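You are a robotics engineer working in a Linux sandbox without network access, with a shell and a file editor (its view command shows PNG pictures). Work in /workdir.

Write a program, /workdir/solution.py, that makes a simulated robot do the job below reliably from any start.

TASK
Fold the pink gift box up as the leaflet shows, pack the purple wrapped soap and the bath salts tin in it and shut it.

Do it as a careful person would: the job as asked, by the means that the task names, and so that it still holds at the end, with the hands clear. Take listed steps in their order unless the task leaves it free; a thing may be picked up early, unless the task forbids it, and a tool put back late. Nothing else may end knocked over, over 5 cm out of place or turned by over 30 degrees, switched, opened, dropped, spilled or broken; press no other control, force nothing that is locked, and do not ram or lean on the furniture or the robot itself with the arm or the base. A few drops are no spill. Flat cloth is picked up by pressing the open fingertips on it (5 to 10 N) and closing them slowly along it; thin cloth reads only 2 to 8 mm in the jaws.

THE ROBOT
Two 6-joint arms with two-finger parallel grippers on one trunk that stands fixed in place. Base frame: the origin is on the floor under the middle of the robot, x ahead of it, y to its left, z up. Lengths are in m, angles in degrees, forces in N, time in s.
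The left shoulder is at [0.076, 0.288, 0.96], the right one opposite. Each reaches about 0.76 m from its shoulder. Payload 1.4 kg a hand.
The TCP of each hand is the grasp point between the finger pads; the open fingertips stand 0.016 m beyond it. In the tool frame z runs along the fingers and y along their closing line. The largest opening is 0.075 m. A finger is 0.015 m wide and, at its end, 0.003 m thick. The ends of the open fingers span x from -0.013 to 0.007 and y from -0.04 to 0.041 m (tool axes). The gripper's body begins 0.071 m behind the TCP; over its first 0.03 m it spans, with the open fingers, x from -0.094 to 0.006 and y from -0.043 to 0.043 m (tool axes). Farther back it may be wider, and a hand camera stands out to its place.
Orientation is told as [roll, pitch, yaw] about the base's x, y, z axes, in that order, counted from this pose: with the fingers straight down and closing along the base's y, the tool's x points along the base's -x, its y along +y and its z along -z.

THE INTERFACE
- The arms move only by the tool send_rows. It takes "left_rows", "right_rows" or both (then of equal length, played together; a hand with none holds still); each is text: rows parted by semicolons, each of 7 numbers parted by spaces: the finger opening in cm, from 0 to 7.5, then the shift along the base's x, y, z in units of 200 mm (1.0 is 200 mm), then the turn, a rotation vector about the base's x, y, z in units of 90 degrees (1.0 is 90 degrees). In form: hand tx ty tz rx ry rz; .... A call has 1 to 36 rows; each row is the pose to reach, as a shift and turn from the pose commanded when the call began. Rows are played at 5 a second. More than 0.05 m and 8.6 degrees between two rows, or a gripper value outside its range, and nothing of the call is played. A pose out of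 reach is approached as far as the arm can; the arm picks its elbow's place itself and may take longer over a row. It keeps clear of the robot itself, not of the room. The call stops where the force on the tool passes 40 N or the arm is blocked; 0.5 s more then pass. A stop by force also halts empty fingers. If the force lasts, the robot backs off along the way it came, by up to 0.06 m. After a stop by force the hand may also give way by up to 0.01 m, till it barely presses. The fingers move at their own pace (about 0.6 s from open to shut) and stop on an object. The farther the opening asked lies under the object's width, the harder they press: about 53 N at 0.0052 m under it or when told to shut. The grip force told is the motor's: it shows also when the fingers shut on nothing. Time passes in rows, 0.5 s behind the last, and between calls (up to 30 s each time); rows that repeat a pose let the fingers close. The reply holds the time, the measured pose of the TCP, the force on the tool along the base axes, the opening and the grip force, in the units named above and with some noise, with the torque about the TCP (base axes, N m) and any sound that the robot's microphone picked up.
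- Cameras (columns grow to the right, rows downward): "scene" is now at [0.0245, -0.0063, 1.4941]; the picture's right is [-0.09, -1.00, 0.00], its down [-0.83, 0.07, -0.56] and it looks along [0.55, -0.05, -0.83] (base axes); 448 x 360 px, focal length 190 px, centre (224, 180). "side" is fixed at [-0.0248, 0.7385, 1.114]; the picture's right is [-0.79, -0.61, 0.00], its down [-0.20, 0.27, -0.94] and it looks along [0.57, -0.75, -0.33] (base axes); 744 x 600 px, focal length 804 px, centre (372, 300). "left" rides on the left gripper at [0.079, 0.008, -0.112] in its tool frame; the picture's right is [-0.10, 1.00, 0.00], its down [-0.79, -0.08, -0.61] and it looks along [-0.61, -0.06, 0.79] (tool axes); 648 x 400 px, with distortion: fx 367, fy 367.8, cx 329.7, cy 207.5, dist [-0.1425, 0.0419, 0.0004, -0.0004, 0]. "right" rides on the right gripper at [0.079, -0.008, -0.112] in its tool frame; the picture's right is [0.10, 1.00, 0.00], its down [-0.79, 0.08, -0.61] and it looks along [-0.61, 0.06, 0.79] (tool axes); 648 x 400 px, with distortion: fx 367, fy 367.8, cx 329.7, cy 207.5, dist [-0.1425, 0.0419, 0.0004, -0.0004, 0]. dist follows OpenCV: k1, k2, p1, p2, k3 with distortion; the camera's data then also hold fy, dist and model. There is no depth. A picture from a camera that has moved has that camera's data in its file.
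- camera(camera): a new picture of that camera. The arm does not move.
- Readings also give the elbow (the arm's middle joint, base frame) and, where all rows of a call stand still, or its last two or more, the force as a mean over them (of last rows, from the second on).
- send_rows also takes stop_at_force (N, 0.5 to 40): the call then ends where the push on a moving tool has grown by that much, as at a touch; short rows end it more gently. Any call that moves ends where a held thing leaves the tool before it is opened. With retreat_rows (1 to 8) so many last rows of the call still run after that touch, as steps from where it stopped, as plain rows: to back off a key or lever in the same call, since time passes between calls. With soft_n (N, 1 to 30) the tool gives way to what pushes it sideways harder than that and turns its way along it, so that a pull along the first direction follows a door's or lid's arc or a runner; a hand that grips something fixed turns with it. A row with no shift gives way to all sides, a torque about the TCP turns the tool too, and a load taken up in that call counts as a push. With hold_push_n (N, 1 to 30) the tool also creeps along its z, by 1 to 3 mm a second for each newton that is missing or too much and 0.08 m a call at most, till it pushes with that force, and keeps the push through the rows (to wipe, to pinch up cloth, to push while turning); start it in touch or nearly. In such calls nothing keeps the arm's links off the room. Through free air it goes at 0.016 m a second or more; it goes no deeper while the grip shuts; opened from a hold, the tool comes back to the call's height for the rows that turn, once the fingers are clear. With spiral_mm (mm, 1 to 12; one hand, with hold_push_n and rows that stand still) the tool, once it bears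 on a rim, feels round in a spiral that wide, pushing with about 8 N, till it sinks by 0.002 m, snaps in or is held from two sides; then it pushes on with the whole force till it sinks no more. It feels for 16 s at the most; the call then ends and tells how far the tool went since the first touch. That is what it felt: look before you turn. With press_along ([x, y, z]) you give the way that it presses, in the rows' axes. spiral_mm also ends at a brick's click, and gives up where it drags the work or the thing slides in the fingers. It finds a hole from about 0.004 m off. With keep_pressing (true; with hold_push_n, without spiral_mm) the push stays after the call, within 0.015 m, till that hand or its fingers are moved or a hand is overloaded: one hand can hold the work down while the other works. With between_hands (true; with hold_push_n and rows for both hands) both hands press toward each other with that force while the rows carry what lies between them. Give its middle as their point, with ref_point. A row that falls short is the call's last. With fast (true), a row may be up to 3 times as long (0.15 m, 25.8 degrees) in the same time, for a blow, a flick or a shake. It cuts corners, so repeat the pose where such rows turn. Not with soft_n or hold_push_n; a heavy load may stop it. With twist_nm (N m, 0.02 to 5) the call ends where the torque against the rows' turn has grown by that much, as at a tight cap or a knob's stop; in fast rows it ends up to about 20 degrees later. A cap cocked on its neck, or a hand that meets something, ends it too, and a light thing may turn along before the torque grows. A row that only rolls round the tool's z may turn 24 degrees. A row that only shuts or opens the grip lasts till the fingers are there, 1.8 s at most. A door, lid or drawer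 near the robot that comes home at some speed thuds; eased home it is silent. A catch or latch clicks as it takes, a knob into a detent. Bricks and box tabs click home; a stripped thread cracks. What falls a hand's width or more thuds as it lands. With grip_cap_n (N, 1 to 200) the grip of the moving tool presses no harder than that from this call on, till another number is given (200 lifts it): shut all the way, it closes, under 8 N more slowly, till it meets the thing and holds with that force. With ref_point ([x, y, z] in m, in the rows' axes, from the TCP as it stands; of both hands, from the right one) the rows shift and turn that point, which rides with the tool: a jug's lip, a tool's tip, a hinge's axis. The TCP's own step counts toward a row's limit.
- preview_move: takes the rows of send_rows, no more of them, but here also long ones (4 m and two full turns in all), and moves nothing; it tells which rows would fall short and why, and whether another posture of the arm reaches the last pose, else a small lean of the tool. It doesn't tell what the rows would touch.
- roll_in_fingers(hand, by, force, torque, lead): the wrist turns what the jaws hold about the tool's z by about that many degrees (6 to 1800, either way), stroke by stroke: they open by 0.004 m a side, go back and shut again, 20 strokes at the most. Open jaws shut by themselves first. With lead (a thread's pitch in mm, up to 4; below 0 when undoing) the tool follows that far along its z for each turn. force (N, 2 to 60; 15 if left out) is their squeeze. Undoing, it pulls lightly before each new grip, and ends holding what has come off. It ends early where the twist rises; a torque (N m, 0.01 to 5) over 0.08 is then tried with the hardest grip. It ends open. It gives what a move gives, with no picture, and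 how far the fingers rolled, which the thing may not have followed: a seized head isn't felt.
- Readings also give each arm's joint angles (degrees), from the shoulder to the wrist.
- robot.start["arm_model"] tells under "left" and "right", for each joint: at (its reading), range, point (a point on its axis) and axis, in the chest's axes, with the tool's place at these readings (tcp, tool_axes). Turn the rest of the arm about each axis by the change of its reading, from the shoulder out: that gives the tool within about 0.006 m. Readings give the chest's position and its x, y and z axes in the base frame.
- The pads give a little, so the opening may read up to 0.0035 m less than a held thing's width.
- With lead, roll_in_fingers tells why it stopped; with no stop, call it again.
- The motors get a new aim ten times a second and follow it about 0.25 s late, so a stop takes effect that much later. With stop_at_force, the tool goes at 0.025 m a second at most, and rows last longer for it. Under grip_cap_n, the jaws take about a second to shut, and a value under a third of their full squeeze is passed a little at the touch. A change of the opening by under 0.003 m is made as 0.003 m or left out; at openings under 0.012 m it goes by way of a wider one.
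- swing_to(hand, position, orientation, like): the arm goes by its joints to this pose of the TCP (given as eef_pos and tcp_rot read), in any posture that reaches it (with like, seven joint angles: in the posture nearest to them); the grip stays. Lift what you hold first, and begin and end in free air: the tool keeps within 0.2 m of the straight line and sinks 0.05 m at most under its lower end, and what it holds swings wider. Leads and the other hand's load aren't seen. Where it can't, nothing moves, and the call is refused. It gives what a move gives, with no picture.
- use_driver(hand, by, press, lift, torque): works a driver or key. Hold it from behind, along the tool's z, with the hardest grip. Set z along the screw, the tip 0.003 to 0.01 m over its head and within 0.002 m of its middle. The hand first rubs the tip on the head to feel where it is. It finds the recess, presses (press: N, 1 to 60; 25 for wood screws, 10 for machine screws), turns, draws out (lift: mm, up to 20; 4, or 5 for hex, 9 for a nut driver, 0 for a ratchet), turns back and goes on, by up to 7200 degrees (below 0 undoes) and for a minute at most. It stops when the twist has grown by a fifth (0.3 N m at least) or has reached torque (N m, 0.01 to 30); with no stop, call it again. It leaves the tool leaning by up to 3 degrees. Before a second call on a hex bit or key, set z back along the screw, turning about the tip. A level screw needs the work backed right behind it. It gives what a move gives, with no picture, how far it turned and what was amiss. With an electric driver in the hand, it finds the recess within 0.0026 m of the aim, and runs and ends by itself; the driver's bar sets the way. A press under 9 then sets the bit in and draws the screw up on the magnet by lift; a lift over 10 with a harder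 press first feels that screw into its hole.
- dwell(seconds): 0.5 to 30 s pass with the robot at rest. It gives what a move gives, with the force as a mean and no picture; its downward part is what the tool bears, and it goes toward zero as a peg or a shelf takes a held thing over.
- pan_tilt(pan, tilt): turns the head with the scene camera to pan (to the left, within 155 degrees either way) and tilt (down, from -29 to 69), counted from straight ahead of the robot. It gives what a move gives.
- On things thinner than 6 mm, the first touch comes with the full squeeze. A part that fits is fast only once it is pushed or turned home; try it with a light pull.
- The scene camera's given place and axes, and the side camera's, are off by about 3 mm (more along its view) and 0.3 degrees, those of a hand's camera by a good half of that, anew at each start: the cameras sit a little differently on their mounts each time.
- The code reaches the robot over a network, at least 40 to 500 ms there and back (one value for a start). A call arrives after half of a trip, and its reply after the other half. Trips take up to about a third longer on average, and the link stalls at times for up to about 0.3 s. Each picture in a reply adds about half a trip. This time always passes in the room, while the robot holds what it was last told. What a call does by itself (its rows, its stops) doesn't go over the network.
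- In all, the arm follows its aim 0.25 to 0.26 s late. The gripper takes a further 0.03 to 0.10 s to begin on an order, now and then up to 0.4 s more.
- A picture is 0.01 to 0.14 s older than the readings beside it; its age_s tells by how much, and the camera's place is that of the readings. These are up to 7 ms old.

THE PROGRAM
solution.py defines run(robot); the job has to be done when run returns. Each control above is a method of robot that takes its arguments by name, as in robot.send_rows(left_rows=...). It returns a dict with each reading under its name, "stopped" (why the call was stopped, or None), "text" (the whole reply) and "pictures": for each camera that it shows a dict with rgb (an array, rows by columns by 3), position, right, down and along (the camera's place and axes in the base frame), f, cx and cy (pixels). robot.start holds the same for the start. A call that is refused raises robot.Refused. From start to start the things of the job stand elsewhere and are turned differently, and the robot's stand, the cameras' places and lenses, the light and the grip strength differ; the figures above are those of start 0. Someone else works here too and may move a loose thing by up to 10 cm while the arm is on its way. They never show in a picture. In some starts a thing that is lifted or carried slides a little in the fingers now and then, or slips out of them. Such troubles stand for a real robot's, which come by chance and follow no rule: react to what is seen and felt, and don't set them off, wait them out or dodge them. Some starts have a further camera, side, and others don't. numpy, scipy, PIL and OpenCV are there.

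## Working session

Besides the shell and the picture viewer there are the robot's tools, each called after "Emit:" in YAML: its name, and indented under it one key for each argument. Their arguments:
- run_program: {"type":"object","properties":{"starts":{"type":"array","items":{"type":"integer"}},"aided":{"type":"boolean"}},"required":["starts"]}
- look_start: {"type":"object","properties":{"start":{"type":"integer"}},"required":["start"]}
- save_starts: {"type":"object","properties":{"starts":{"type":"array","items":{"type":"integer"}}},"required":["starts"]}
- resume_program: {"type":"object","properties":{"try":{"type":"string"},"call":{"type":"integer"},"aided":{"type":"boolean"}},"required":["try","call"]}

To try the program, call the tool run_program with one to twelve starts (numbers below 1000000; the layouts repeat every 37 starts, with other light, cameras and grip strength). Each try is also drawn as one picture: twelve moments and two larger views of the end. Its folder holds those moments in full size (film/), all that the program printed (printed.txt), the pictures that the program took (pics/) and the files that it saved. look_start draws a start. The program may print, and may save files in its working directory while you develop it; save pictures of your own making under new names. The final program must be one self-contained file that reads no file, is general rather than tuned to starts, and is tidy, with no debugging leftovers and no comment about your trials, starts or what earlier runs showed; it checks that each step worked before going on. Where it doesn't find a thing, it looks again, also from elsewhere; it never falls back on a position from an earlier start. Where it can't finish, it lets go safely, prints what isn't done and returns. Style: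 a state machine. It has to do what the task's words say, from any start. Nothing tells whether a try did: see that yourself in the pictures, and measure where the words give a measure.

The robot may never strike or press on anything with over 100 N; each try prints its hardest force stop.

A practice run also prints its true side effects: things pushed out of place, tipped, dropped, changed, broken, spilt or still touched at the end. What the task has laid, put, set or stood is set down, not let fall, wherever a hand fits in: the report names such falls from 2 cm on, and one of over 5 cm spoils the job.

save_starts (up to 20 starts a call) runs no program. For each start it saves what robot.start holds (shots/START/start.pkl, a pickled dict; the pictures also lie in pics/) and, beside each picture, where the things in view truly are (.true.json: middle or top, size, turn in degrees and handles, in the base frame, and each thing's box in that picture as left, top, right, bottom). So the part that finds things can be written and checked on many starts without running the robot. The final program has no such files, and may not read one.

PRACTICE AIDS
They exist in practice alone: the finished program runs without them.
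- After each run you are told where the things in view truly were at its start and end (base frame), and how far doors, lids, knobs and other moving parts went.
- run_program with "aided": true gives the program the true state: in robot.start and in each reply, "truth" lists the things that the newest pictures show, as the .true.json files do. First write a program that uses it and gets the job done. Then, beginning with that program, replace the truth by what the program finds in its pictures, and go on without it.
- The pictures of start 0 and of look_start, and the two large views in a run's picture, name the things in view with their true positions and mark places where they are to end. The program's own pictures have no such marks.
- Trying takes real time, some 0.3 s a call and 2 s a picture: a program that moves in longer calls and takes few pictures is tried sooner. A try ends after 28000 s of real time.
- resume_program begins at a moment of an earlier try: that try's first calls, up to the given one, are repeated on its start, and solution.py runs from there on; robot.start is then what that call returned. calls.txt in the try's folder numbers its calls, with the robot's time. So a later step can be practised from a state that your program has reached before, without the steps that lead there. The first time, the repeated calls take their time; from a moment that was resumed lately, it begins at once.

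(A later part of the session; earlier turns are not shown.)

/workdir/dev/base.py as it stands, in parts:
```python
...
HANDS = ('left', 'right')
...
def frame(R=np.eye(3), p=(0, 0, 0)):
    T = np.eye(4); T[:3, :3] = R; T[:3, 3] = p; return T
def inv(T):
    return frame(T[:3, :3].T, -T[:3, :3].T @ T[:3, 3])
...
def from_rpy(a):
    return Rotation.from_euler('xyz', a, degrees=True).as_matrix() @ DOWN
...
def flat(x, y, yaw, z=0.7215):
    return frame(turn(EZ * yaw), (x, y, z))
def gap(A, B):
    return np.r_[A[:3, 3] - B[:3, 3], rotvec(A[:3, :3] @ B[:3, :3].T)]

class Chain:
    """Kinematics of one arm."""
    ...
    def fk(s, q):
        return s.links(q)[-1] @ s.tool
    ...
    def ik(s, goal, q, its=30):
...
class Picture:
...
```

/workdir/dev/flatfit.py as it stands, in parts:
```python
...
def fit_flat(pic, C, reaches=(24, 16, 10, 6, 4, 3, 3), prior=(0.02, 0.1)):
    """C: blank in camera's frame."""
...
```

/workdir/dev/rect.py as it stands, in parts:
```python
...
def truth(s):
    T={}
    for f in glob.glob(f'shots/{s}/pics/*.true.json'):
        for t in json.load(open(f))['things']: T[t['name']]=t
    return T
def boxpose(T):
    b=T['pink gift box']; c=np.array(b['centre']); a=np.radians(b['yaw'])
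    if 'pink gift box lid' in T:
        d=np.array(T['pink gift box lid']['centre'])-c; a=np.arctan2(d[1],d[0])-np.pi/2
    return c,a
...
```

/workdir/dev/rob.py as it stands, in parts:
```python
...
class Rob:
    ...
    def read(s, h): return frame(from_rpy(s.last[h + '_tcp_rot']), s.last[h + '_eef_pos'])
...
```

Emit:
run_program:
  starts: [0,18,31,32]
  aided: true

```text
start 0: the program ran to its end; ended at 139 s after 104 calls; force stops 0; side effects: none; picture: runs/004_start0/film.png
truly, at the start (base frame, m): pink gift box middle [0.462, 0.098, 0.721], turned -14.0 degrees; purple wrapped soap middle [0.556, -0.25, 0.734], turned -80.0 degrees; pink gift box inside top [0.463, 0.1, 0.723], turned -14.0 degrees; bath salts tin middle [0.47, -0.258, 0.734], turned -84.0 degrees; pink gift box left side middle [0.358, 0.124, 0.721], turned to -0.0 degrees (shut 90.0, open 0.0); pink gift box left front ear middle [0.335, 0.029, 0.721], turned to -0.0 degrees (shut 90.0, open 0.0); pink gift box front wall middle [0.439, 0.004, 0.721], turned to -0.0 degrees (shut 90.0, open 0.0); pink gift box left back ear middle [0.381, 0.218, 0.721], turned to 0.0 degrees (shut 90.0, open 0.0); pink gift box wall top middle [0.432, -0.024, 0.721], turned to -0.0 degrees (shut 90.0, open 0.0); pink gift box inner wall middle [0.426, -0.052, 0.721], turned to -0.0 degrees (shut 90.0, open 0.0); pink gift box back wall middle [0.485, 0.193, 0.721], turned to -0.0 degrees (shut 90.0, open 0.0); pink gift box right side middle [0.566, 0.073, 0.721], turned to -0.0 degrees (shut 90.0, open 0.0); pink gift box right front ear middle [0.543, -0.021, 0.721], turned to -0.0 degrees (shut 90.0, open 0.0); pink gift box left lid wing middle [0.414, 0.308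, 0.721], turned to 0.0 degrees (shut 90.0, open 0.0); pink gift box lid middle [0.507, 0.282, 0.721], turned to 0.0 degrees (shut 90.0, open 0.0); pink gift box right back ear middle [0.589, 0.167, 0.721], turned to 0.0 degrees (shut 90.0, open 0.0)
truly, at the end (base frame, m): pink gift box middle [0.462, 0.098, 0.721], turned -14.0 degrees; purple wrapped soap middle [0.556, -0.25, 0.734], turned -80.0 degrees; pink gift box inside top [0.463, 0.1, 0.723], turned -14.0 degrees; bath salts tin middle [0.47, -0.258, 0.734], turned -84.0 degrees; pink gift box left lid wing middle [0.414, 0.308, 0.721], turned to 0.0 degrees (shut 90.0, open 0.0); pink gift box left back ear middle [0.381, 0.218, 0.721], turned to 0.0 degrees (shut 90.0, open 0.0); pink gift box lid flap middle [0.527, 0.367, 0.721], turned to 0.0 degrees (shut 90.0, open 0.0); pink gift box lid middle [0.507, 0.282, 0.721], turned to 0.0 degrees (shut 90.0, open 0.0); black soap tray middle [0.513, -0.254, 0.724], turned -84.0 degrees; pink gift box back wall middle [0.485, 0.193, 0.721], turned to -0.0 degrees (shut 90.0, open 0.0); pink gift box left side middle [0.358, 0.124, 0.721], turned to -0.0 degrees (shut 90.0, open 0.0)
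truly, parts that move: pink gift box left side turns from 90 (shut) to 0 (open) degrees: -0 at the start, -0 to -0 on the way, -0 at the end; pink gift box left front ear turns from 90 (shut) to 0 (open) degrees: -0 at the start, -0 to -0 on the way, -0 at the end; pink gift box front wall turns from 90 (shut) to 0 (open) degrees: -0 at the start, -0 to -0 on the way, -0 at the end; pink gift box left back ear turns from 90 (shut) to 0 (open) degrees: 0 at the start, 0 to 0 on the way, 0 at the end; pink gift box wall top turns from 90 (shut) to 0 (open) degrees: -0 at the start, -0 to -0 on the way, -0 at the end; pink gift box inner wall turns from 90 (shut) to 0 (open) degrees: -0 at the start, -0 to -0 on the way, -0 at the end; pink gift box back wall turns from 90 (shut) to 0 (open) degrees: -0 at the start, -0 to -0 on the way, -0 at the end; pink gift box right side turns from 90 (shut) to 0 (open) degrees: -0 at the start, -0 to -0 on the way, -0 at the end
w 0.0749 q [ 55.  67.  45.  53. 108.  15.]
#74 send_rows real 1.4s t=100.6 stopped=None 
    right [0.3674 0.1311 0.801 ] err [-1.5  2.4  4.2] [ 0.5 -0.6  0.1] F [-5.9, -6.9, -0.3] w 0.0 q [ 54.  67.  40.  60.  83. -23.]
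#76 send_rows real 1.2s t=102.9 stopped=None 
    right [0.4615 0.0444 0.7808] err [-2.   4.2  4.5] [ 1.1 -0.2  0.4] F [-1.9, -2.9, 0.5] w 0.0 q [ 52.  83.  21.  69. 123. -25.]
#78 send_rows real 1.1s t=105.2 stopped=None 
    right [0.3698 0.0092 0.8074] err [-1.1 -0.4 -5. ] [-1.1  0.3  0.8] F [1.6, 3.4, 0.0] w 0.0 q [ 49.  48.  76.  49. 101.   1.]
#82 send_rows real 1.3s t=108.2 stopped=None 
    right [0.3303 0.0973 0.7657] err [ 1.2 -4.3 -5.3] [-1.1  0.3 -0. ] F [2.6, 3.5, -1.3] w 0.0749 q [51. 48. 89. 23. 87. 41.]
#84 send_rows real 2.3s t=112.2 stopped=None 
    right [ 0.4165 -0.0043  0.8386] err [-2.8  1.3 -5.1] [-0.4  0.6  0.2] F [1.4, 1.8, -0.2] w 0.0 q [ 46.  30. 105.  16.  96. -57.]
#86 send_rows real 1.3s t=114.7 stopped=None 
    right [0.334  0.1662 0.8295] err [1.7 0.8 4. ] [ 0.6 -0.2  0.2] F [-2.0, -6.9, -0.4] w 0.0 q [ 64.  71.  27.  67. 103.  -3.]
#88 send_rows real 1.7s t=117.8 stopped=None 
    right [0.3151 0.0276 0.7848] err [-1.8  0.  -4. ] [-0.5 -0.2  0.6] F [4.3, 2.9, -0.4] w 0.0 q [40. 63. 62. 66. 61. 14.]
#90 send_rows real 1.7s t=121.1 stopped=None 
    right [0.3507 0.0351 0.8482] err [-0.9 -1.7 -5. ] [-0.5  1.3 -0.4] F [2.7, 2.1, -0.8] w 0.0749 q [ 56.  38.  87.  39. 111.   3.]
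#92 send_rows real 1.3s t=123.6 stopped=None 
    right [0.3462 0.0104 0.8195] err [-1.   1.5  3. ] [ 0.1 -0.7  0.6] F [-4.7, -4.7, -1.1] w 0.0 q [44. 53. 64. 66. 88. 29.]
#96 send_rows real 1.1s t=126.4 stopped=None 
    right [0.3912 0.1089 0.8491] err [ 1.7 -3.3 -7.4] [-1.2  0.4  0.1] F [3.4, 2.3, 0.0] w 0.0 q [45. 46. 73. 38. 83. 55.]
#98 send_rows real 1.4s t=129.3 stopped=None 
    right [0.3561 0.0156 0.7696] err [3.5 5.1 6.2] [ 0.6 -1.3 -0. ] F [-0.9, 1.4, 0.9] w 0.0 q [ 40.  51.  82.  41.  70. -10.]
#100 send_rows real 1.1s t=131.4 stopped=None 
    right [0.3324 0.0818 0.8072] err [-0.1  0.8  4.1] [ 0.8  0.1 -0.8] F [-2.8, -4.3, 0.5] w 0.0749 q [ 58.  55.  63.  55.  95. -15.]
#102 send_rows real 0.9s t=133.1 stopped=None 
    right [0.4001 0.1284 0.8064] err [-4.3 -0.1  4.4] [0.2 0.5 0. ] F [-2.8, -4.9, 1.1] w 0.0 q [ 57.  62.  53.  45. 102. -19.]
#104 send_rows real 3.1s t=139.0 stopped=None 
    right [ 0.2496 -0.4772  0.9302] err [-0.4  2.8  0.2] [-0.2 -0.3  0.3] F [-2.6, 2.5, -0.9] w 0.0 q [-37.   5. 110.  64.  90. -38.]

start 18: the program ran to its end; ended at 129 s after 104 calls; force stops 0; side effects: none; picture: runs/004_start18/film.png
truly, at the start (base frame, m): pink gift box middle [0.357, 0.158, 0.721], turned -160.0 degrees; purple wrapped soap middle [0.452, -0.259, 0.734], turned -82.0 degrees; pink gift box inside top [0.358, 0.156, 0.723], turned -160.0 degrees; bath salts tin middle [0.367, -0.265, 0.734], turned -86.0 degrees; black soap tray middle [0.409, -0.262, 0.724], turned -86.0 degrees; pink gift box right lid wing middle [0.334, -0.056, 0.721], turned to 0.0 degrees (shut 90.0, open 0.0); pink gift box lid flap middle [0.453, -0.102, 0.721], turned to 0.0 degrees (shut 90.0, open 0.0); pink gift box right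 side middle [0.257, 0.121, 0.721], turned to 0.0 degrees (shut 90.0, open 0.0); pink gift box right front ear middle [0.223, 0.212, 0.721], turned to -0.0 degrees (shut 90.0, open 0.0); pink gift box front wall middle [0.324, 0.249, 0.721], turned to -0.0 degrees (shut 90.0, open 0.0); pink gift box lid middle [0.423, -0.02, 0.721], turned to 0.0 degrees (shut 90.0, open 0.0); pink gift box right back ear middle [0.291, 0.03, 0.721], turned to 0.0 degrees (shut 90.0, open 0.0); pink gift box back wall middle [0.391, 0.067, 0.721], turned to -0.0 degrees (shut 90.0, open 0.0); pink gift box wall top middle [0.314, 0.276, 0.721], turned to -0.0 degrees (shut 90.0, open 0.0); pink gift box inner wall middle [0.304, 0.303, 0.721], turned to -0.0 degrees (shut 90.0, open 0.0); pink gift box left side middle [0.458, 0.195, 0.721], turned to -0.0 degrees (shut 90.0, open 0.0)
truly, at the end (base frame, m): pink gift box middle [0.357, 0.158, 0.721], turned -160.0 degrees; purple wrapped soap middle [0.452, -0.259, 0.734], turned -82.0 degrees; pink gift box inside top [0.358, 0.156, 0.723], turned -160.0 degrees; bath salts tin middle [0.367, -0.265, 0.734], turned -86.0 degrees; pink gift box inner wall middle [0.304, 0.303, 0.721], turned to -0.0 degrees (shut 90.0, open 0.0); pink gift box wall top middle [0.314, 0.276, 0.721], turned to -0.0 degrees (shut 90.0, open 0.0); pink gift box front wall middle [0.324, 0.249, 0.721], turned to -0.0 degrees (shut 90.0, open 0.0); pink gift box left front ear middle [0.424, 0.286, 0.721], turned to -0.0 degrees (shut 90.0, open 0.0); pink gift box right front ear middle [0.223, 0.212, 0.721], turned to -0.0 degrees (shut 90.0, open 0.0); black soap tray middle [0.409, -0.262, 0.724], turned -86.0 degrees; pink gift box left side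 middle [0.458, 0.195, 0.721], turned to -0.0 degrees (shut 90.0, open 0.0); pink gift box right side middle [0.257, 0.121, 0.721], turned to 0.0 degrees (shut 90.0, open 0.0)
truly, parts that move: pink gift box right lid wing turns from 90 (shut) to 0 (open) degrees: 0 at the start, 0 to 0 on the way, 0 at the end; pink gift box lid flap turns from 90 (shut) to 0 (open) degrees: 0 at the start, 0 to 0 on the way, 0 at the end; pink gift box right side turns from 90 (shut) to 0 (open) degrees: 0 at the start, 0 to 0 on the way, 0 at the end; pink gift box right front ear turns from 90 (shut) to 0 (open) degrees: -0 at the start, -0 to -0 on the way, -0 at the end; pink gift box front wall turns from 90 (shut) to 0 (open) degrees: -0 at the start, -0 to -0 on the way, -0 at the end; pink gift box lid turns from 90 (shut) to 0 (open) degrees: 0 at the start, 0 to 0 on the way, 0 at the end; pink gift box right back ear turns from 90 (shut) to 0 (open) degrees: 0 at the start, 0 to 0 on the way, 0 at the end; pink gift box back wall turns from 90 (shut) to 0 (open) degrees: -0 at the start, -0 to -0 on the way, -0 at the end
.7] w 0.075 q [58. 65. 53. 54. 81. 29.]
#74 send_rows real 1.1s t=92.2 stopped=None 
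    right [0.3605 0.0257 0.7947] err [-1.  -0.2 -5.6] [-0.7  0.6 -0.3] F [2.7, 3.0, -0.4] w 0.0 q [ 45.  48.  80.  44.  81. -15.]
#76 send_rows real 1.6s t=95.4 stopped=None 
    right [0.2889 0.0952 0.8513] err [-0.2 -0.7 -5.2] [-0.5  0.6  0.2] F [2.1, 1.5, -0.4] w 0.0 q [ 54.  30. 101.  25.  86.  63.]
#78 send_rows real 1.0s t=97.1 stopped=None 
    right [0.3234 0.0214 0.8208] err [-0.2  5.2  4.8] [ 1.4 -0.1  0. ] F [-0.6, -1.4, 0.5] w 0.0 q [ 51.  31. 101.  32. 104.  54.]
#82 send_rows real 1.7s t=100.7 stopped=None 
    right [0.365  0.0247 0.8204] err [ 0.5 -0.2  3.6] [ 0.7 -0.1 -0.7] F [-0.6, -0.6, 1.4] w 0.0748 q [ 56.  58.  59.  65. 112. -15.]
#84 send_rows real 1.9s t=104.2 stopped=None 
    right [0.3361 0.0893 0.8423] err [-1.7 -1.6 -6.4] [-1.   0.2  0.5] F [1.7, 1.8, 1.0] w 0.0 q [45. 50. 68. 55. 73. 54.]
#86 send_rows real 2.0s t=107.8 stopped=None 
    right [0.3037 0.1103 0.795 ] err [-0.3 -1.9 -7. ] [-0.8  1.  -0.4] F [1.5, 3.6, 0.0] w 0.0 q [ 65.  48.  81.  33. 105. -10.]
#88 send_rows real 1.0s t=109.5 stopped=None 
    right [0.3066 0.0162 0.791 ] err [-3.1  1.4 -3.8] [-0.3  0.6 -0.1] F [0.5, 2.7, -0.2] w 0.0 q [ 63.  31. 118.   7. 108. -37.]
#90 send_rows real 1.0s t=111.3 stopped=None 
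    right [0.3295 0.0649 0.85  ] err [-1.9 -1.2  2.5] [0.5 0.4 0.1] F [-1.9, -4.6, 0.1] w 0.075 q [ 67.  53.  65.  61. 121. -34.]
#92 send_rows real 1.1s t=113.4 stopped=None 
    right [0.3521 0.086  0.8001] err [-1.7  0.6 -2.6] [-0.9  0.2 -0.1] F [1.3, 1.3, 0.5] w 0.0 q [ 54.  49.  76.  41.  82. -48.]
#96 send_rows real 0.9s t=115.6 stopped=None 
    right [0.3504 0.0171 0.8622] err [-0.6  1.6  4.1] [-0.2 -0.7  0.2] F [-5.8, -3.3, -1.0] w 0.0 q [ 43.  58.  48.  84.  66. -48.]
#98 send_rows real 1.5s t=118.6 stopped=None 
    right [ 0.3017 -0.0325  0.8387] err [ 0.4 -1.5  1.4] [0.5 0.4 0. ] F [-2.4, -3.8, -0.5] w 0.0 q [ 54.  55.  64.  81. 106.  13.]
#100 send_rows real 1.2s t=121.1 stopped=None 
    right [0.3331 0.1944 0.7933] err [3.8 0.3 8.5] [ 0.5 -0.9 -0.1] F [1.5, 0.9, 1.2] w 0.075 q [60. 71. 36. 54. 95. 29.]
#102 send_rows real 1.7s t=124.3 stopped=None 
    right [0.3499 0.0606 0.7899] err [-1.6 -0.2 -6.1] [-0.8  0.3 -0.2] F [0.0, 1.1, -1.6] w 0.0 q [ 53.  44.  88.  32.  84. -49.]
#104 send_rows real 2.7s t=129.4 stopped=None 
    right [ 0.2487 -0.4762  0.9293] err [-1.3  3.8 -0.7] [ 0.2 -0.3  0.1] F [-2.4, 2.6, -1.7] w 0.0 q [-37.   6. 110.  64.  90. -37.]

start 31: the program ran to its end; ended at 153 s after 104 calls; force stops 0; side effects: none; picture: runs/004_start31/film.png
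truly, at the start (base frame, m): pink gift box middle [0.372, 0.163, 0.721], turned 6.0 degrees; purple wrapped soap middle [0.45, -0.214, 0.734], turned -92.0 degrees; pink gift box inside top [0.372, 0.165, 0.723], turned 6.0 degrees; bath salts tin middle [0.365, -0.205, 0.734], turned -96.0 degrees; pink gift box lid flap middle [0.346, 0.439, 0.721], turned to 0.0 degrees (shut 90.0, open 0.0); black soap tray middle [0.408, -0.209, 0.724], turned -96.0 degrees; pink gift box left lid wing middle [0.258, 0.346, 0.721], turned to 0.0 degrees (shut 90.0, open 0.0); pink gift box lid middle [0.354, 0.352, 0.721], turned to 0.0 degrees (shut 90.0, open 0.0); pink gift box right lid wing middle [0.449, 0.364, 0.721], turned to 0.0 degrees (shut 90.0, open 0.0); pink gift box left back ear middle [0.256, 0.25, 0.721], turned to 0.0 degrees (shut 90.0, open 0.0); pink gift box back wall middle [0.363, 0.26, 0.721], turned to -0.0 degrees (shut 90.0, open 0.0); pink gift box inner wall middle [0.387, 0.01, 0.721], turned to -0.0 degrees (shut 90.0, open 0.0); pink gift box wall top middle [0.384, 0.038, 0.721], turned to -0.0 degrees (shut 90.0, open 0.0); pink gift box left front ear middle [0.275, 0.056, 0.721], turned to -0.0 degrees (shut 90.0, open 0.0); pink gift box front wall middle [0.381, 0.067, 0.721], turned to -0.0 degrees (shut 90.0, open 0.0); pink gift box right back ear middle [0.469, 0.27, 0.721], turned to 0.0 degrees (shut 90.0, open 0.0)
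truly, at the end (base frame, m): pink gift box middle [0.372, 0.163, 0.721], turned 6.0 degrees; purple wrapped soap middle [0.45, -0.214, 0.734], turned -92.0 degrees; pink gift box inside top [0.372, 0.165, 0.723], turned 6.0 degrees; bath salts tin middle [0.365, -0.205, 0.734], turned -96.0 degrees; pink gift box lid flap middle [0.346, 0.439, 0.721], turned to 0.0 degrees (shut 90.0, open 0.0); pink gift box left lid wing middle [0.258, 0.346, 0.721], turned to 0.0 degrees (shut 90.0, open 0.0); pink gift box lid middle [0.354, 0.352, 0.721], turned to 0.0 degrees (shut 90.0, open 0.0); pink gift box right lid wing middle [0.449, 0.364, 0.721], turned to 0.0 degrees (shut 90.0, open 0.0); pink gift box left back ear middle [0.256, 0.25, 0.721], turned to 0.0 degrees (shut 90.0, open 0.0); pink gift box back wall middle [0.363, 0.26, 0.721], turned to -0.0 degrees (shut 90.0, open 0.0); pink gift box right back ear middle [0.469, 0.27, 0.721], turned to 0.0 degrees (shut 90.0, open 0.0); black soap tray middle [0.408, -0.209, 0.724], turned -96.0 degrees; pink gift box left side middle [0.265, 0.153, 0.721], turned to -0.0 degrees (shut 90.0, open 0.0); pink gift box right side middle [0.479, 0.174, 0.721], turned to -0.0 degrees (shut 90.0, open 0.0)
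truly, parts that move: pink gift box lid flap turns from 90 (shut) to 0 (open) degrees: 0 at the start, 0 to 0 on the way, 0 at the end; pink gift box left lid wing turns from 90 (shut) to 0 (open) degrees: 0 at the start, 0 to 0 on the way, 0 at the end; pink gift box lid turns from 90 (shut) to 0 (open) degrees: 0 at the start, 0 to 0 on the way, 0 at the end; pink gift box right lid wing turns from 90 (shut) to 0 (open) degrees: 0 at the start, 0 to 0 on the way, 0 at the end; pink gift box left back ear turns from 90 (shut) to 0 (open) degrees: 0 at the start, 0 to 0 on the way, 0 at the end; pink gift box back wall turns from 90 (shut) to 0 (open) degrees: -0 at the start, -0 to -0 on the way, -0 at the end; pink gift box inner wall turns from 90 (shut) to 0 (open) degrees: -0 at the start, -0 to -0 on the way, -0 at the end; pink gift box wall top turns from 90 (shut) to 0 (open) degrees: -0 at the start, -0 to -0 on the way, -0 at the end
 err [-3.3 -2.8 -1.3] [-0.6 -0.1  0.8] F [-5.0, -4.6, -0.4] w 0.075 q [46. 73. 42. 81. 73. 72.]
#74 send_rows real 1.1s t=111.6 stopped=None 
    right [0.2892 0.0746 0.7545] err [-2.  -3.6 -6. ] [-0.6  0.8  0.4] F [2.0, 2.2, -2.3] w 0.0 q [53. 47. 92. 36. 89. 91.]
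#76 send_rows real 1.3s t=114.0 stopped=None 
    right [0.3126 0.057  0.8202] err [-1.  -0.7  2. ] [-0.4 -0.9 -0.3] F [-3.4, -1.7, 0.6] w 0.0 q [39. 55. 72. 62. 60. 66.]
#78 send_rows real 0.9s t=116.2 stopped=None 
    right [0.3679 0.1311 0.8424] err [2.6 1.5 8.3] [ 0.9 -0.6  0.2] F [-2.4, -2.5, 0.2] w 0.0 q [44. 68. 34. 75. 71. 83.]
#82 send_rows real 1.8s t=120.8 stopped=None 
    right [0.2949 0.0806 0.7926] err [ 0.6 -2.5 -5.6] [-1.1  0.4 -0.9] F [2.3, 2.4, -1.2] w 0.075 q [46. 52. 79. 42. 59. 11.]
#84 send_rows real 1.0s t=123.0 stopped=None 
    right [0.3188 0.1435 0.8675] err [1.7 2.8 9.5] [ 1.2 -0.5 -0.8] F [0.7, 0.0, 0.4] w 0.0 q [53. 64. 35. 70. 69. -4.]
#86 send_rows real 1.2s t=125.6 stopped=None 
    right [0.3194 0.2139 0.7868] err [1.6 0.6 5.9] [ 0.9 -0.3  0.1] F [0.9, 3.0, 0.5] w 0.0 q [57. 80. 22. 60. 77. 39.]
#88 send_rows real 1.2s t=128.0 stopped=None 
    right [0.3321 0.1622 0.816 ] err [ -5.6  -4.2 -15.2] [-1.5  0.6  0.2] F [-3.4, -3.7, -0.4] w 0.0 q [48. 58. 63. 41. 65. 60.]
#90 send_rows real 1.3s t=130.6 stopped=None 
    right [0.3188 0.2117 0.8309] err [0.6 0.9 6.1] [ 0.7  0.3 -0.5] F [-0.6, -0.1, -0.6] w 0.075 q [60. 66. 37. 55. 91. 45.]
#92 send_rows real 1.1s t=133.1 stopped=None 
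    right [0.3298 0.0969 0.7699] err [ 1.2 -0.1 -0.5] [-0.7 -0.1 -0.6] F [2.8, 2.9, -0.5] w 0.0 q [44. 55. 78. 32. 62. 30.]
#96 send_rows real 1.2s t=136.5 stopped=None 
    right [0.3132 0.1336 0.7839] err [ 2.5 -1.8  2.9] [-0.2 -1.   0.2] F [-3.3, -2.6, 0.3] w 0.0 q [45. 65. 62. 50. 56. 65.]
#98 send_rows real 1.5s t=139.8 stopped=None 
    right [0.3181 0.1807 0.7971] err [0.1 0.5 4.8] [ 0.9  0.4 -0.4] F [-1.3, -2.5, 0.3] w 0.0 q [ 63.  70.  37.  62. 106.  57.]
#100 send_rows real 1.2s t=142.2 stopped=None 
    right [0.2925 0.0428 0.7684] err [-0.4 -1.1 -4.7] [-0.9  0.2 -0.4] F [1.9, 3.3, -1.1] w 0.0748 q [48. 45. 93. 34. 78. 34.]
#102 send_rows real 2.0s t=146.4 stopped=None 
    right [0.2824 0.1464 0.7954] err [0.4 2.5 6.5] [ 0.9  0.5 -0.7] F [-0.8, -0.7, 0.7] w 0.0 q [ 73.  51.  80.  28. 114. -24.]
#104 send_rows real 2.9s t=152.5 stopped=None 
    right [ 0.2486 -0.4771  0.9294] err [-1.4  2.9 -0.6] [-0.2 -0.4 -0. ] F [-0.9, 1.8, -1.3] w 0.0 q [-37.   5. 111.  64.  90. -37.]

start 32: the program ran to its end; ended at 145 s after 104 calls; force stops 0; side effects: none; picture: runs/004_start32/film.png
truly, at the start (base frame, m): pink gift box middle [0.381, 0.14, 0.721], turned 161.0 degrees; purple wrapped soap middle [0.489, -0.243, 0.734], turned -81.0 degrees; pink gift box inside top [0.38, 0.138, 0.723], turned 161.0 degrees; bath salts tin middle [0.404, -0.251, 0.734], turned -85.0 degrees; pink gift box right back ear middle [0.248, 0.082, 0.721], turned to 0.0 degrees (shut 90.0, open 0.0); pink gift box right side middle [0.279, 0.174, 0.721], turned to -0.0 degrees (shut 90.0, open 0.0); pink gift box right lid wing middle [0.228, -0.012, 0.721], turned to 0.0 degrees (shut 90.0, open 0.0); pink gift box back wall middle [0.349,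 0.047, 0.721], turned to -0.0 degrees (shut 90.0, open 0.0); pink gift box lid middle [0.32, -0.04, 0.721], turned to -0.0 degrees (shut 90.0, open 0.0); pink gift box right front ear middle [0.311, 0.266, 0.721], turned to -0.0 degrees (shut 90.0, open 0.0); pink gift box lid flap middle [0.292, -0.122, 0.721], turned to 0.0 degrees (shut 90.0, open 0.0); pink gift box left back ear middle [0.451, 0.013, 0.721], turned to 0.0 degrees (shut 90.0, open 0.0); pink gift box front wall middle [0.412, 0.232, 0.721], turned to -0.0 degrees (shut 90.0, open 0.0); pink gift box left lid wing middle [0.41, -0.074, 0.721], turned to 0.0 degrees (shut 90.0, open 0.0); pink gift box left side middle [0.482, 0.105, 0.721], turned to -0.0 degrees (shut 90.0, open 0.0); pink gift box wall top middle [0.421, 0.259, 0.721], turned to -0.0 degrees (shut 90.0, open 0.0)
truly, at the end (base frame, m): pink gift box middle [0.381, 0.14, 0.721], turned 161.0 degrees; purple wrapped soap middle [0.489, -0.243, 0.734], turned -81.0 degrees; pink gift box inside top [0.38, 0.138, 0.723], turned 161.0 degrees; bath salts tin middle [0.404, -0.251, 0.734], turned -85.0 degrees; pink gift box right front ear middle [0.311, 0.266, 0.721], turned to -0.0 degrees (shut 90.0, open 0.0); pink gift box inner wall middle [0.43, 0.286, 0.721], turned to -0.0 degrees (shut 90.0, open 0.0); pink gift box wall top middle [0.421, 0.259, 0.721], turned to -0.0 degrees (shut 90.0, open 0.0); black soap tray middle [0.447, -0.247, 0.724], turned -85.0 degrees; pink gift box front wall middle [0.412, 0.232, 0.721], turned to -0.0 degrees (shut 90.0, open 0.0); pink gift box right side middle [0.279, 0.174, 0.721], turned to -0.0 degrees (shut 90.0, open 0.0); pink gift box lid flap middle [0.292, -0.122, 0.721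], turned to 0.0 degrees (shut 90.0, open 0.0); pink gift box left front ear middle [0.513, 0.197, 0.721], turned to -0.0 degrees (shut 90.0, open 0.0)
truly, parts that move: pink gift box right back ear turns from 90 (shut) to 0 (open) degrees: 0 at the start, 0 to 0 on the way, 0 at the end; pink gift box right side turns from 90 (shut) to 0 (open) degrees: -0 at the start, -0 to -0 on the way, -0 at the end; pink gift box right lid wing turns from 90 (shut) to 0 (open) degrees: 0 at the start, 0 to 0 on the way, 0 at the end; pink gift box back wall turns from 90 (shut) to 0 (open) degrees: -0 at the start, -0 to -0 on the way, -0 at the end; pink gift box lid turns from 90 (shut) to 0 (open) degrees: -0 at the start, -0 to -0 on the way, -0 at the end; pink gift box right front ear turns from 90 (shut) to 0 (open) degrees: -0 at the start, -0 to -0 on the way, -0 at the end; pink gift box lid flap turns from 90 (shut) to 0 (open) degrees: 0 at the start, 0 to 0 on the way, 0 at the end; pink gift box left back ear turns from 90 (shut) to 0 (open) degrees: 0 at the start, 0 to 0 on the way, 0 at the end
] w 0.0745 q [44. 68. 48. 70. 80. 36.]
#74 send_rows real 1.2s t=104.5 stopped=None 
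    right [0.2991 0.0018 0.7857] err [ 0.7 -0.4 -6.2] [ 0.   0.6 -0.8] F [2.8, 3.8, -2.1] w 0.0 q [51. 66. 54. 79. 93. 13.]
#76 send_rows real 1.2s t=106.6 stopped=None 
    right [0.2842 0.1281 0.7763] err [ 1.5 -5.  -7.2] [-1.1  0.2 -0.2] F [3.2, 2.9, -0.5] w 0.0 q [57. 59. 64. 49. 81. 28.]
#78 send_rows real 1.1s t=108.7 stopped=None 
    right [0.3561 0.0076 0.7945] err [-2.5  0.1 -5.8] [-0.8  0.4 -0.4] F [2.6, 2.5, -0.6] w 0.0 q [ 44.  44.  86.  41.  81. -16.]
#82 send_rows real 1.7s t=112.4 stopped=None 
    right [0.287  0.076  0.8528] err [ 0.9 -1.5 -3.7] [-0.3  0.8 -0.1] F [1.1, 1.4, 0.0] w 0.0751 q [ 52.  26. 106.  24.  85.  62.]
#84 send_rows real 1.9s t=116.3 stopped=None 
    right [0.36   0.0058 0.8198] err [-1.5 -0.7  3. ] [ 0.7  0.5 -0.7] F [-0.9, -2.1, 0.0] w 0.0 q [ 55.  53.  68.  61. 111. -16.]
#86 send_rows real 1.8s t=120.0 stopped=None 
    right [0.3323 0.0716 0.8431] err [-2.6 -0.9 -5.6] [-1.2  0.4  0.8] F [3.2, 3.0, 0.3] w 0.0 q [43. 47. 74. 53. 73. 52.]
#88 send_rows real 1.8s t=123.7 stopped=None 
    right [0.3003 0.091  0.797 ] err [-0.8 -2.8 -5. ] [-0.6  0.8 -0.6] F [2.1, 3.8, 0.2] w 0.0 q [ 65.  44.  88.  30. 105. -11.]
#90 send_rows real 0.9s t=125.5 stopped=None 
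    right [ 0.3026 -0.0025  0.792 ] err [-4.1  1.1 -2.8] [-0.4  0.7  0. ] F [0.7, 2.0, -0.5] w 0.0747 q [ 62.  28. 123.   5. 108. -38.]
#92 send_rows real 1.5s t=128.7 stopped=None 
    right [0.3647 0.1221 0.8003] err [-2.5  0.2  1.4] [-0.2 -0.6  0.4] F [-4.7, -5.4, 0.0] w 0.0 q [47. 70. 39. 61. 66. -1.]
#96 send_rows real 1.8s t=132.8 stopped=None 
    right [0.3283 0.046  0.8406] err [-0.2 -1.7 -6.9] [-0.3  1.  -0.6] F [2.1, 4.8, -0.8] w 0.0 q [ 66.  51.  72.  58. 121. -35.]
#98 send_rows real 1.2s t=135.2 stopped=None 
    right [0.3506 0.0684 0.8048] err [-0.2  1.4  2.1] [-0.2 -0.3  0. ] F [2.3, 3.9, -0.3] w 0.0 q [ 53.  44.  83.  38.  82. -49.]
#100 send_rows real 1.1s t=137.3 stopped=None 
    right [ 0.3489 -0.0008  0.8612] err [0.9 2.1 3.1] [-0.  -1.1  0.1] F [-1.3, 0.0, -0.2] w 0.0751 q [ 41.  53.  57.  80.  67. -50.]
#102 send_rows real 1.5s t=140.4 stopped=None 
    right [ 0.2984 -0.0504  0.8386] err [ 0.  -1.   1.3] [0.6 0.1 0. ] F [-2.0, -4.2, -0.1] w 0.0 q [ 53.  50.  72.  77. 107.  12.]
#104 send_rows real 2.2s t=144.7 stopped=None 
    right [ 0.2498 -0.4777  0.9288] err [-0.2  2.3 -1.2] [-0.5 -0.1 -0.1] F [-1.9, 2.1, -1.5] w 0.0 q [-37.   6. 110.  64.  90. -37.]
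```

```bash
ls /workdir/runs
```

```text
003_start0
004_start0
004_start18
004_start31
004_start32
```

```bash
cd /workdir; cat > dev/t2.py <<'EOF'
exec(open('dev/base.py').read()); exec(open('dev/flatfit.py').read()); exec(open('dev/armmodel.py').read())
import pickle,sys; sys.path.insert(0,'dev')
from rect import truth,boxpose
data={}
for s in (0,18,31,32):
    log=pickle.load(open(f'runs/004_start{s}/log.pkl','rb')); c,a=boxpose(truth(s)); B=flat(c[0],c[1],a)
    d=pickle.load(open(f'shots/{s}/start.pkl','rb'))
    for name,k,r,cmd in log:
        if name!='camera' or k['camera'] not in HANDS: continue
        h=k['camera']; pic=Picture(r['pic']); st=r['state']
        ch=Chain(d['arm_model'][h],np.array([0,0,.96]))
        tool=frame(from_rpy(st[h+'_tcp_rot']),st[h+'_eef_pos']); M=inv(tool)@pic.pose
        q=np.radians(st[h+'_joint angles'])[ch.used]
        C,info=fit_flat(pic,inv(pic.pose)@B,reaches=(40,24,16,10,6,4,3,3),prior=(0.01,0.06))
        C,info=fit_flat(pic,C,reaches=(6,4,3),prior=(0.05,0.3))
        g=gap(B@inv(C)@inv(M),tool); gk=gap(ch.fk(q),tool); qc,_=ch.ik(cmd[h],q)
        if s==0: print(h,info['n'],info['of'],(g[:3]*1000).round(1),np.degrees(g[3:]).round(1),(gk[:3]*1000).round(1),np.degrees(gk[3:]).round(1),np.degrees(qc-q).round(1),(M[:3,3]*1000).round(1))
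        data.setdefault((s,h),[]).append(dict(q=q,qc=qc,tool=tool,M=M,C=C,B=B,n=info['n'],of=info['of'],H=info['H'],ch=ch.__dict__,cam=pic.pose,F=st[h+'_force'],Tq=st[h+'_wrist_torque']))
pickle.dump(data,open('dev/cal.pkl','wb'))
EOF
python3 dev/t2.py
```

```text
left 155 291 [1.2 7.7 6.1] [ 1.9 -0.   1.4] [-0.1  0.2 -0.1] [0. 0. 0.] [ 0.4  0.8 -0.8  0.5  0.5  0.6] [  79.1    8.2 -113.4]
left 228 317 [-0.   6.4 -5.6] [2.4 2.6 2.2] [-0.2  0.5 -0.2] [0.  0.  0.1] [-0.2 -0.5  0.1 -0.5 -0.4  0.3] [  79.     7.5 -113.5]
left 161 303 [-1.8  6.  -1.2] [2.8 3.  1.8] [0.3 0.3 0.4] [-0.  -0.1  0. ] [-0.1  0.7 -0.7  0.5 -0.5 -0.3] [  78.7    7.1 -113.3]
left 192 270 [ 1.8  8.  -2.6] [2.3 1.3 2.3] [ 0.3 -0.4  0.3] [-0.1 -0.1  0. ] [ 0.4  0.8 -0.8  0.6  0.4  0.5] [  79.     7.6 -113.3]
left 132 170 [-0.6 -1.3 -4.6] [0.5 3.7 2.3] [-0.3  0.1 -0.4] [-0.  0.  0.] [-0.1  0.7  0.3 -0.2 -0.4 -0.4] [  79.1    7.6 -113.2]
left 79 162 [-5.4 10.  -3.2] [4.8 2.7 2.4] [ 0.1  0.3 -0. ] [ 0.  -0.   0.1] [ 0.2  0.6 -1.2  0.6 -0.4  0.4] [  79.7    8.  -112.7]
left 193 316 [4.8 7.7 2.1] [ 2.8 -0.2  1.5] [-0.3  0.5 -0.1] [ 0.   0.1 -0. ] [ 0.4 -0.7  0.6 -0.5  0.6 -0.4] [  79.5    8.2 -113.3]
left 103 146 [5.6 2.5 5.5] [3.5 0.6 0.7] [ 0.2 -0.4  0.4] [-0.1  0.  -0.1] [-0.3  1.2 -0.9  0.8 -0.3 -0.4] [  79.6    7.8 -113.4]
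left 209 283 [ 4.9 14.5  0.2] [ 2.9 -0.5  1.7] [ 0.5 -0.   0.3] [-0.1 -0.   0. ] [ 0.4 -0.6  0.3 -0.2  0.7 -0.4] [  78.9    8.1 -113.5]
left 119 244 [-0.3  5.1 -0.2] [2.6 2.6 1.5] [-0.1  0.2  0.1] [-0. -0. -0.] [-0.1  1.6 -1.7  1.3 -0.4 -0.6] [  78.9    7.1 -113.2]
left 146 241 [5.4 7.3 4.8] [2.6 0.2 1.3] [ 0.   0.3 -0.3] [0.  0.  0.1] [ 0.3  0.5 -0.4  0.4  0.6  0.4] [  79.     8.1 -113.4]
left 182 287 [ 7.4 11.3  4.6] [ 2.6 -1.4  0.8] [-0.2 -0.1 -0.1] [-0.  0.  0.] [ 0.3 -0.9  0.1 -0.4  0.3 -0.6] [  79.5    8.1 -113.3]
left 190 325 [ 0.6  8.  -0.9] [2.3 0.6 1.8] [-0.3  0.  -0. ] [0. 0. 0.] [-0.2 -0.6  0.1 -0.1 -0.4 -0.3] [  78.8    8.  -113.7]
left 186 241 [4.1 5.6 3.3] [3.7 1.1 0.9] [-0.3  0.   0.3] [ 0.  -0.1  0. ] [-0.2  0.9 -0.8  0.5 -0.4  0.3] [  79.5    7.8 -113.4]
left 80 165 [ 4.4 13.8  2.4] [ 3.2 -0.5  1.8] [ 0.3  0.2 -0.2] [-0.   0.   0.1] [ 0.3 -0.9  0.2 -0.3  0.3 -0.6] [  79.     7.6 -113.3]
left 105 209 [1.8 8.3 5.2] [3.6 1.2 1.4] [ 0.1 -0.  -0.1] [-0. -0.  0.] [-0.1  0.8 -0.4  0.4 -0.4  0.6] [  79.1    7.2 -113.3]
left 166 337 [4.2 8.5 1.9] [3.7 0.6 1.6] [-0.  -0.  -0.2] [-0.  0. -0.] [ 0.2 -0.7 -0.   0.6  0.4  0.2] [  79.4    7.6 -113.3]
left 172 238 [4.3 3.1 5.6] [3.6 2.7 0.5] [0.3 0.3 0.1] [-0.  -0.1  0.1] [-0.2  0.8  0.4 -0.1 -0.6  0.2] [  79.8    7.8 -113.1]
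left 108 264 [-1.8  4.1 -2.6] [2.1 1.7 1.8] [-0.1  0.1 -0. ] [-0.  -0.   0.1] [-0.2 -0.8  0.6 -0.6 -0.1 -0.3] [  78.8    7.5 -113.4]
left 114 159 [4.8 4.7 4.6] [3.1 0.3 1.2] [-0.2  0.1  0. ] [-0.  0. -0.] [ 0.1  0.8 -0.8  0.8  0.3  0.4] [  79.6    8.2 -113.5]
left 122 188 [-0.2 10.5 -2.1] [3.  2.4 2.4] [-0.1  0.4 -0.4] [-0.  0. -0.] [ 0.2  0.3 -0.7 -0.1 -0.2 -0.2] [  79.     7.3 -113.2]
left 111 155 [1.7 7.8 2.3] [2.  1.5 1.9] [-0.   0.5 -0. ] [0. 0. 0.] [ 0.2 -0.7  0.3 -0.6  0.7 -0.4] [  79.4    8.  -113.9]
right 131 263 [ 1.8 -4.1 -5.7] [-1.3 -0.1 -0.4] [ 0.7 -0.1  0.2] [ 0.  -0.1 -0.1] [ 0.3  0.8 -0.5 -0.2 -0.4  0.4] [  79.8   -7.2 -112.6]
right 159 286 [ 2.3 -6.  -3.2] [-1.1  0.1 -0.6] [0.1 0.2 0.1] [ 0. -0. -0.] [ 0.2 -0.6  0.1 -0.3  0.5 -0.3] [  79.    -7.3 -112.9]
right 214 297 [ 1.7 -3.9 -3.8] [-1.1  0.4  0.1] [ 0.2 -0.3  0.1] [ 0.   0.1 -0. ] [-0.3  0.4 -0.9  0.5 -0.3 -0.3] [  78.5   -7.5 -112.8]
right 180 300 [ 2.3 -5.1 -5.9] [-1.4 -0.4 -0.6] [-0.3  0.5  0.1] [ 0.1 -0.   0.1] [ 0.1  0.8 -0.8  0.8 -0.2  0.2] [  78.6   -6.9 -112.8]
right 212 293 [-1.1 -2.4 -4.6] [-1.3 -0.2 -0.2] [ 0.1 -0.2 -0.1] [ 0.  0. -0.] [-0.2  1.  -0.8  0.6 -0.2  0.4] [  79.5   -7.3 -112.6]
right 182 294 [ 3.9 -4.2 -4.7] [-0.7 -0.3 -0.3] [0.6 0.2 0.1] [ 0.  -0.1  0.1] [ 0.2  1.3 -1.3  1.   0.3 -0.1] [  78.9   -6.8 -112.9]
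right 280 386 [-0.8 -2.4 -6.1] [-1.4 -0.  -0.1] [ 0.1 -0.3  0. ] [-0.   0.1 -0. ] [-0.3 -0.9  0.5 -0.7 -0.5  0.2] [  79.6   -7.  -112.7]
right 255 386 [-0.3 -2.1 -3.4] [-1.3  0.  -0.1] [ 0.  -0.3 -0. ] [-0.1  0.1  0. ] [-0.2  1.  -1.3  0.9 -0.3 -0.5] [  79.5   -6.8 -112.7]
right 188 284 [ 2.7 -6.  -6.5] [-1.2 -0.1 -0.5] [-0.5  0.  -0. ] [0. 0. 0.] [ 0.2  1.4 -1.6  0.6  0.3 -0.5] [  79.1   -7.  -113.1]
right 124 193 [ 1.6 -3.4 -6.5] [-1.4 -0.2 -0.5] [-0.1 -0.1 -0.5] [-0.1  0.   0. ] [-0.3  1.1 -1.3  0.9 -0.2 -0.1] [  78.5   -6.9 -112.8]
right 89 153 [ 1.2 -3.1 -5.2] [-1.5 -0.8 -0.4] [-0.3  0.4  0.3] [-0.  0.  0.] [-0.4  4.4 -7.5  4.   0.5 -0. ] [  78.4   -7.  -113.6]
right 211 341 [ 0.7 -4.2 -3.8] [-1.2  0.1  0.1] [-0.1  0.5 -0.1] [0.1 0.  0. ] [-0.3 -1.1  0.7 -0.4 -0.4  0.6] [  79.1   -6.5 -112.8]
right 158 350 [ 3.1 -5.5 -6.3] [-1.5 -0.  -0.3] [ 0.4 -0.1  0.2] [ 0.   0.  -0.1] [ 0.4 -0.8  0.5 -0.7 -0.2  0.4] [  79.8   -7.2 -112.7]
right 207 319 [ 1.9 -3.4 -3.8] [-1.1  0.5 -0. ] [-0.1 -0.3 -0.4] [-0.   0.   0.1] [-0.3 -0.8  0.1 -0.1  0.1 -0.2] [  78.5   -7.3 -112.9]
right 141 211 [ 4.2 -5.5 -7.2] [-1.5 -0.2 -0.6] [-0.1 -0.2 -0.3] [-0.1 -0.   0.1] [ 0.1  1.  -1.3  0.9  0.1  0.4] [  78.7   -7.  -113.2]
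right 133 185 [-0.5 -1.6 -2.4] [-1.8 -1.3  0.1] [-0.1 -0.1 -0. ] [ 0.   0.1 -0. ] [-0.3 -0.5  0.2  0.  -0.5  0.2] [  79.1   -7.1 -112.6]
right 227 332 [ 1.3 -4.3 -6.9] [-1.3 -0.4 -0.5] [-0.1  0.  -0.3] [-0. -0. -0.] [ 0.3 -1.   0.8 -1.   0.7 -0.4] [  78.9   -6.9 -113.1]
right 200 337 [ 0.8 -1.7 -3.4] [-1.  -0.2 -0.2] [0.1 0.  0.4] [ 0.1 -0.1  0. ] [-0.4  0.9 -0.6  0.5 -0.4  0.2] [  79.3   -7.4 -112.9]
right 241 301 [ 2.2 -4.8 -7.7] [-1.3  0.1 -0.3] [-0.3  0.2  0.2] [0.1 0.  0. ] [ 0.2 -1.2  0.9 -0.9 -0.3  0.6] [  79.8   -7.3 -112.6]
right 135 335 [ 0.9 -3.5 -3. ] [-1.3 -0.1 -0. ] [0.3 0.2 0.1] [ 0.  -0.1  0.1] [-0.4  0.8  0.3  0.5 -0.4 -0.3] [  79.4   -7.  -112.4]
right 169 277 [ 3.2 -5.6 -4.9] [-1.3 -0.2 -0.4] [0.4 0.1 0.4] [ 0.  -0.1  0. ] [ 0.2  0.8 -0.4  0.3  0.4 -0.6] [  78.5   -6.9 -112.9]
right 155 217 [ 1.1 -5.7 -5.3] [-1.2  0.1 -0.1] [0.6 0.3 0.5] [ 0.1 -0.1  0.1] [-0.2  1.  -0.7 -0.4  0.4 -0.3] [  78.7   -7.1 -112.8]
```

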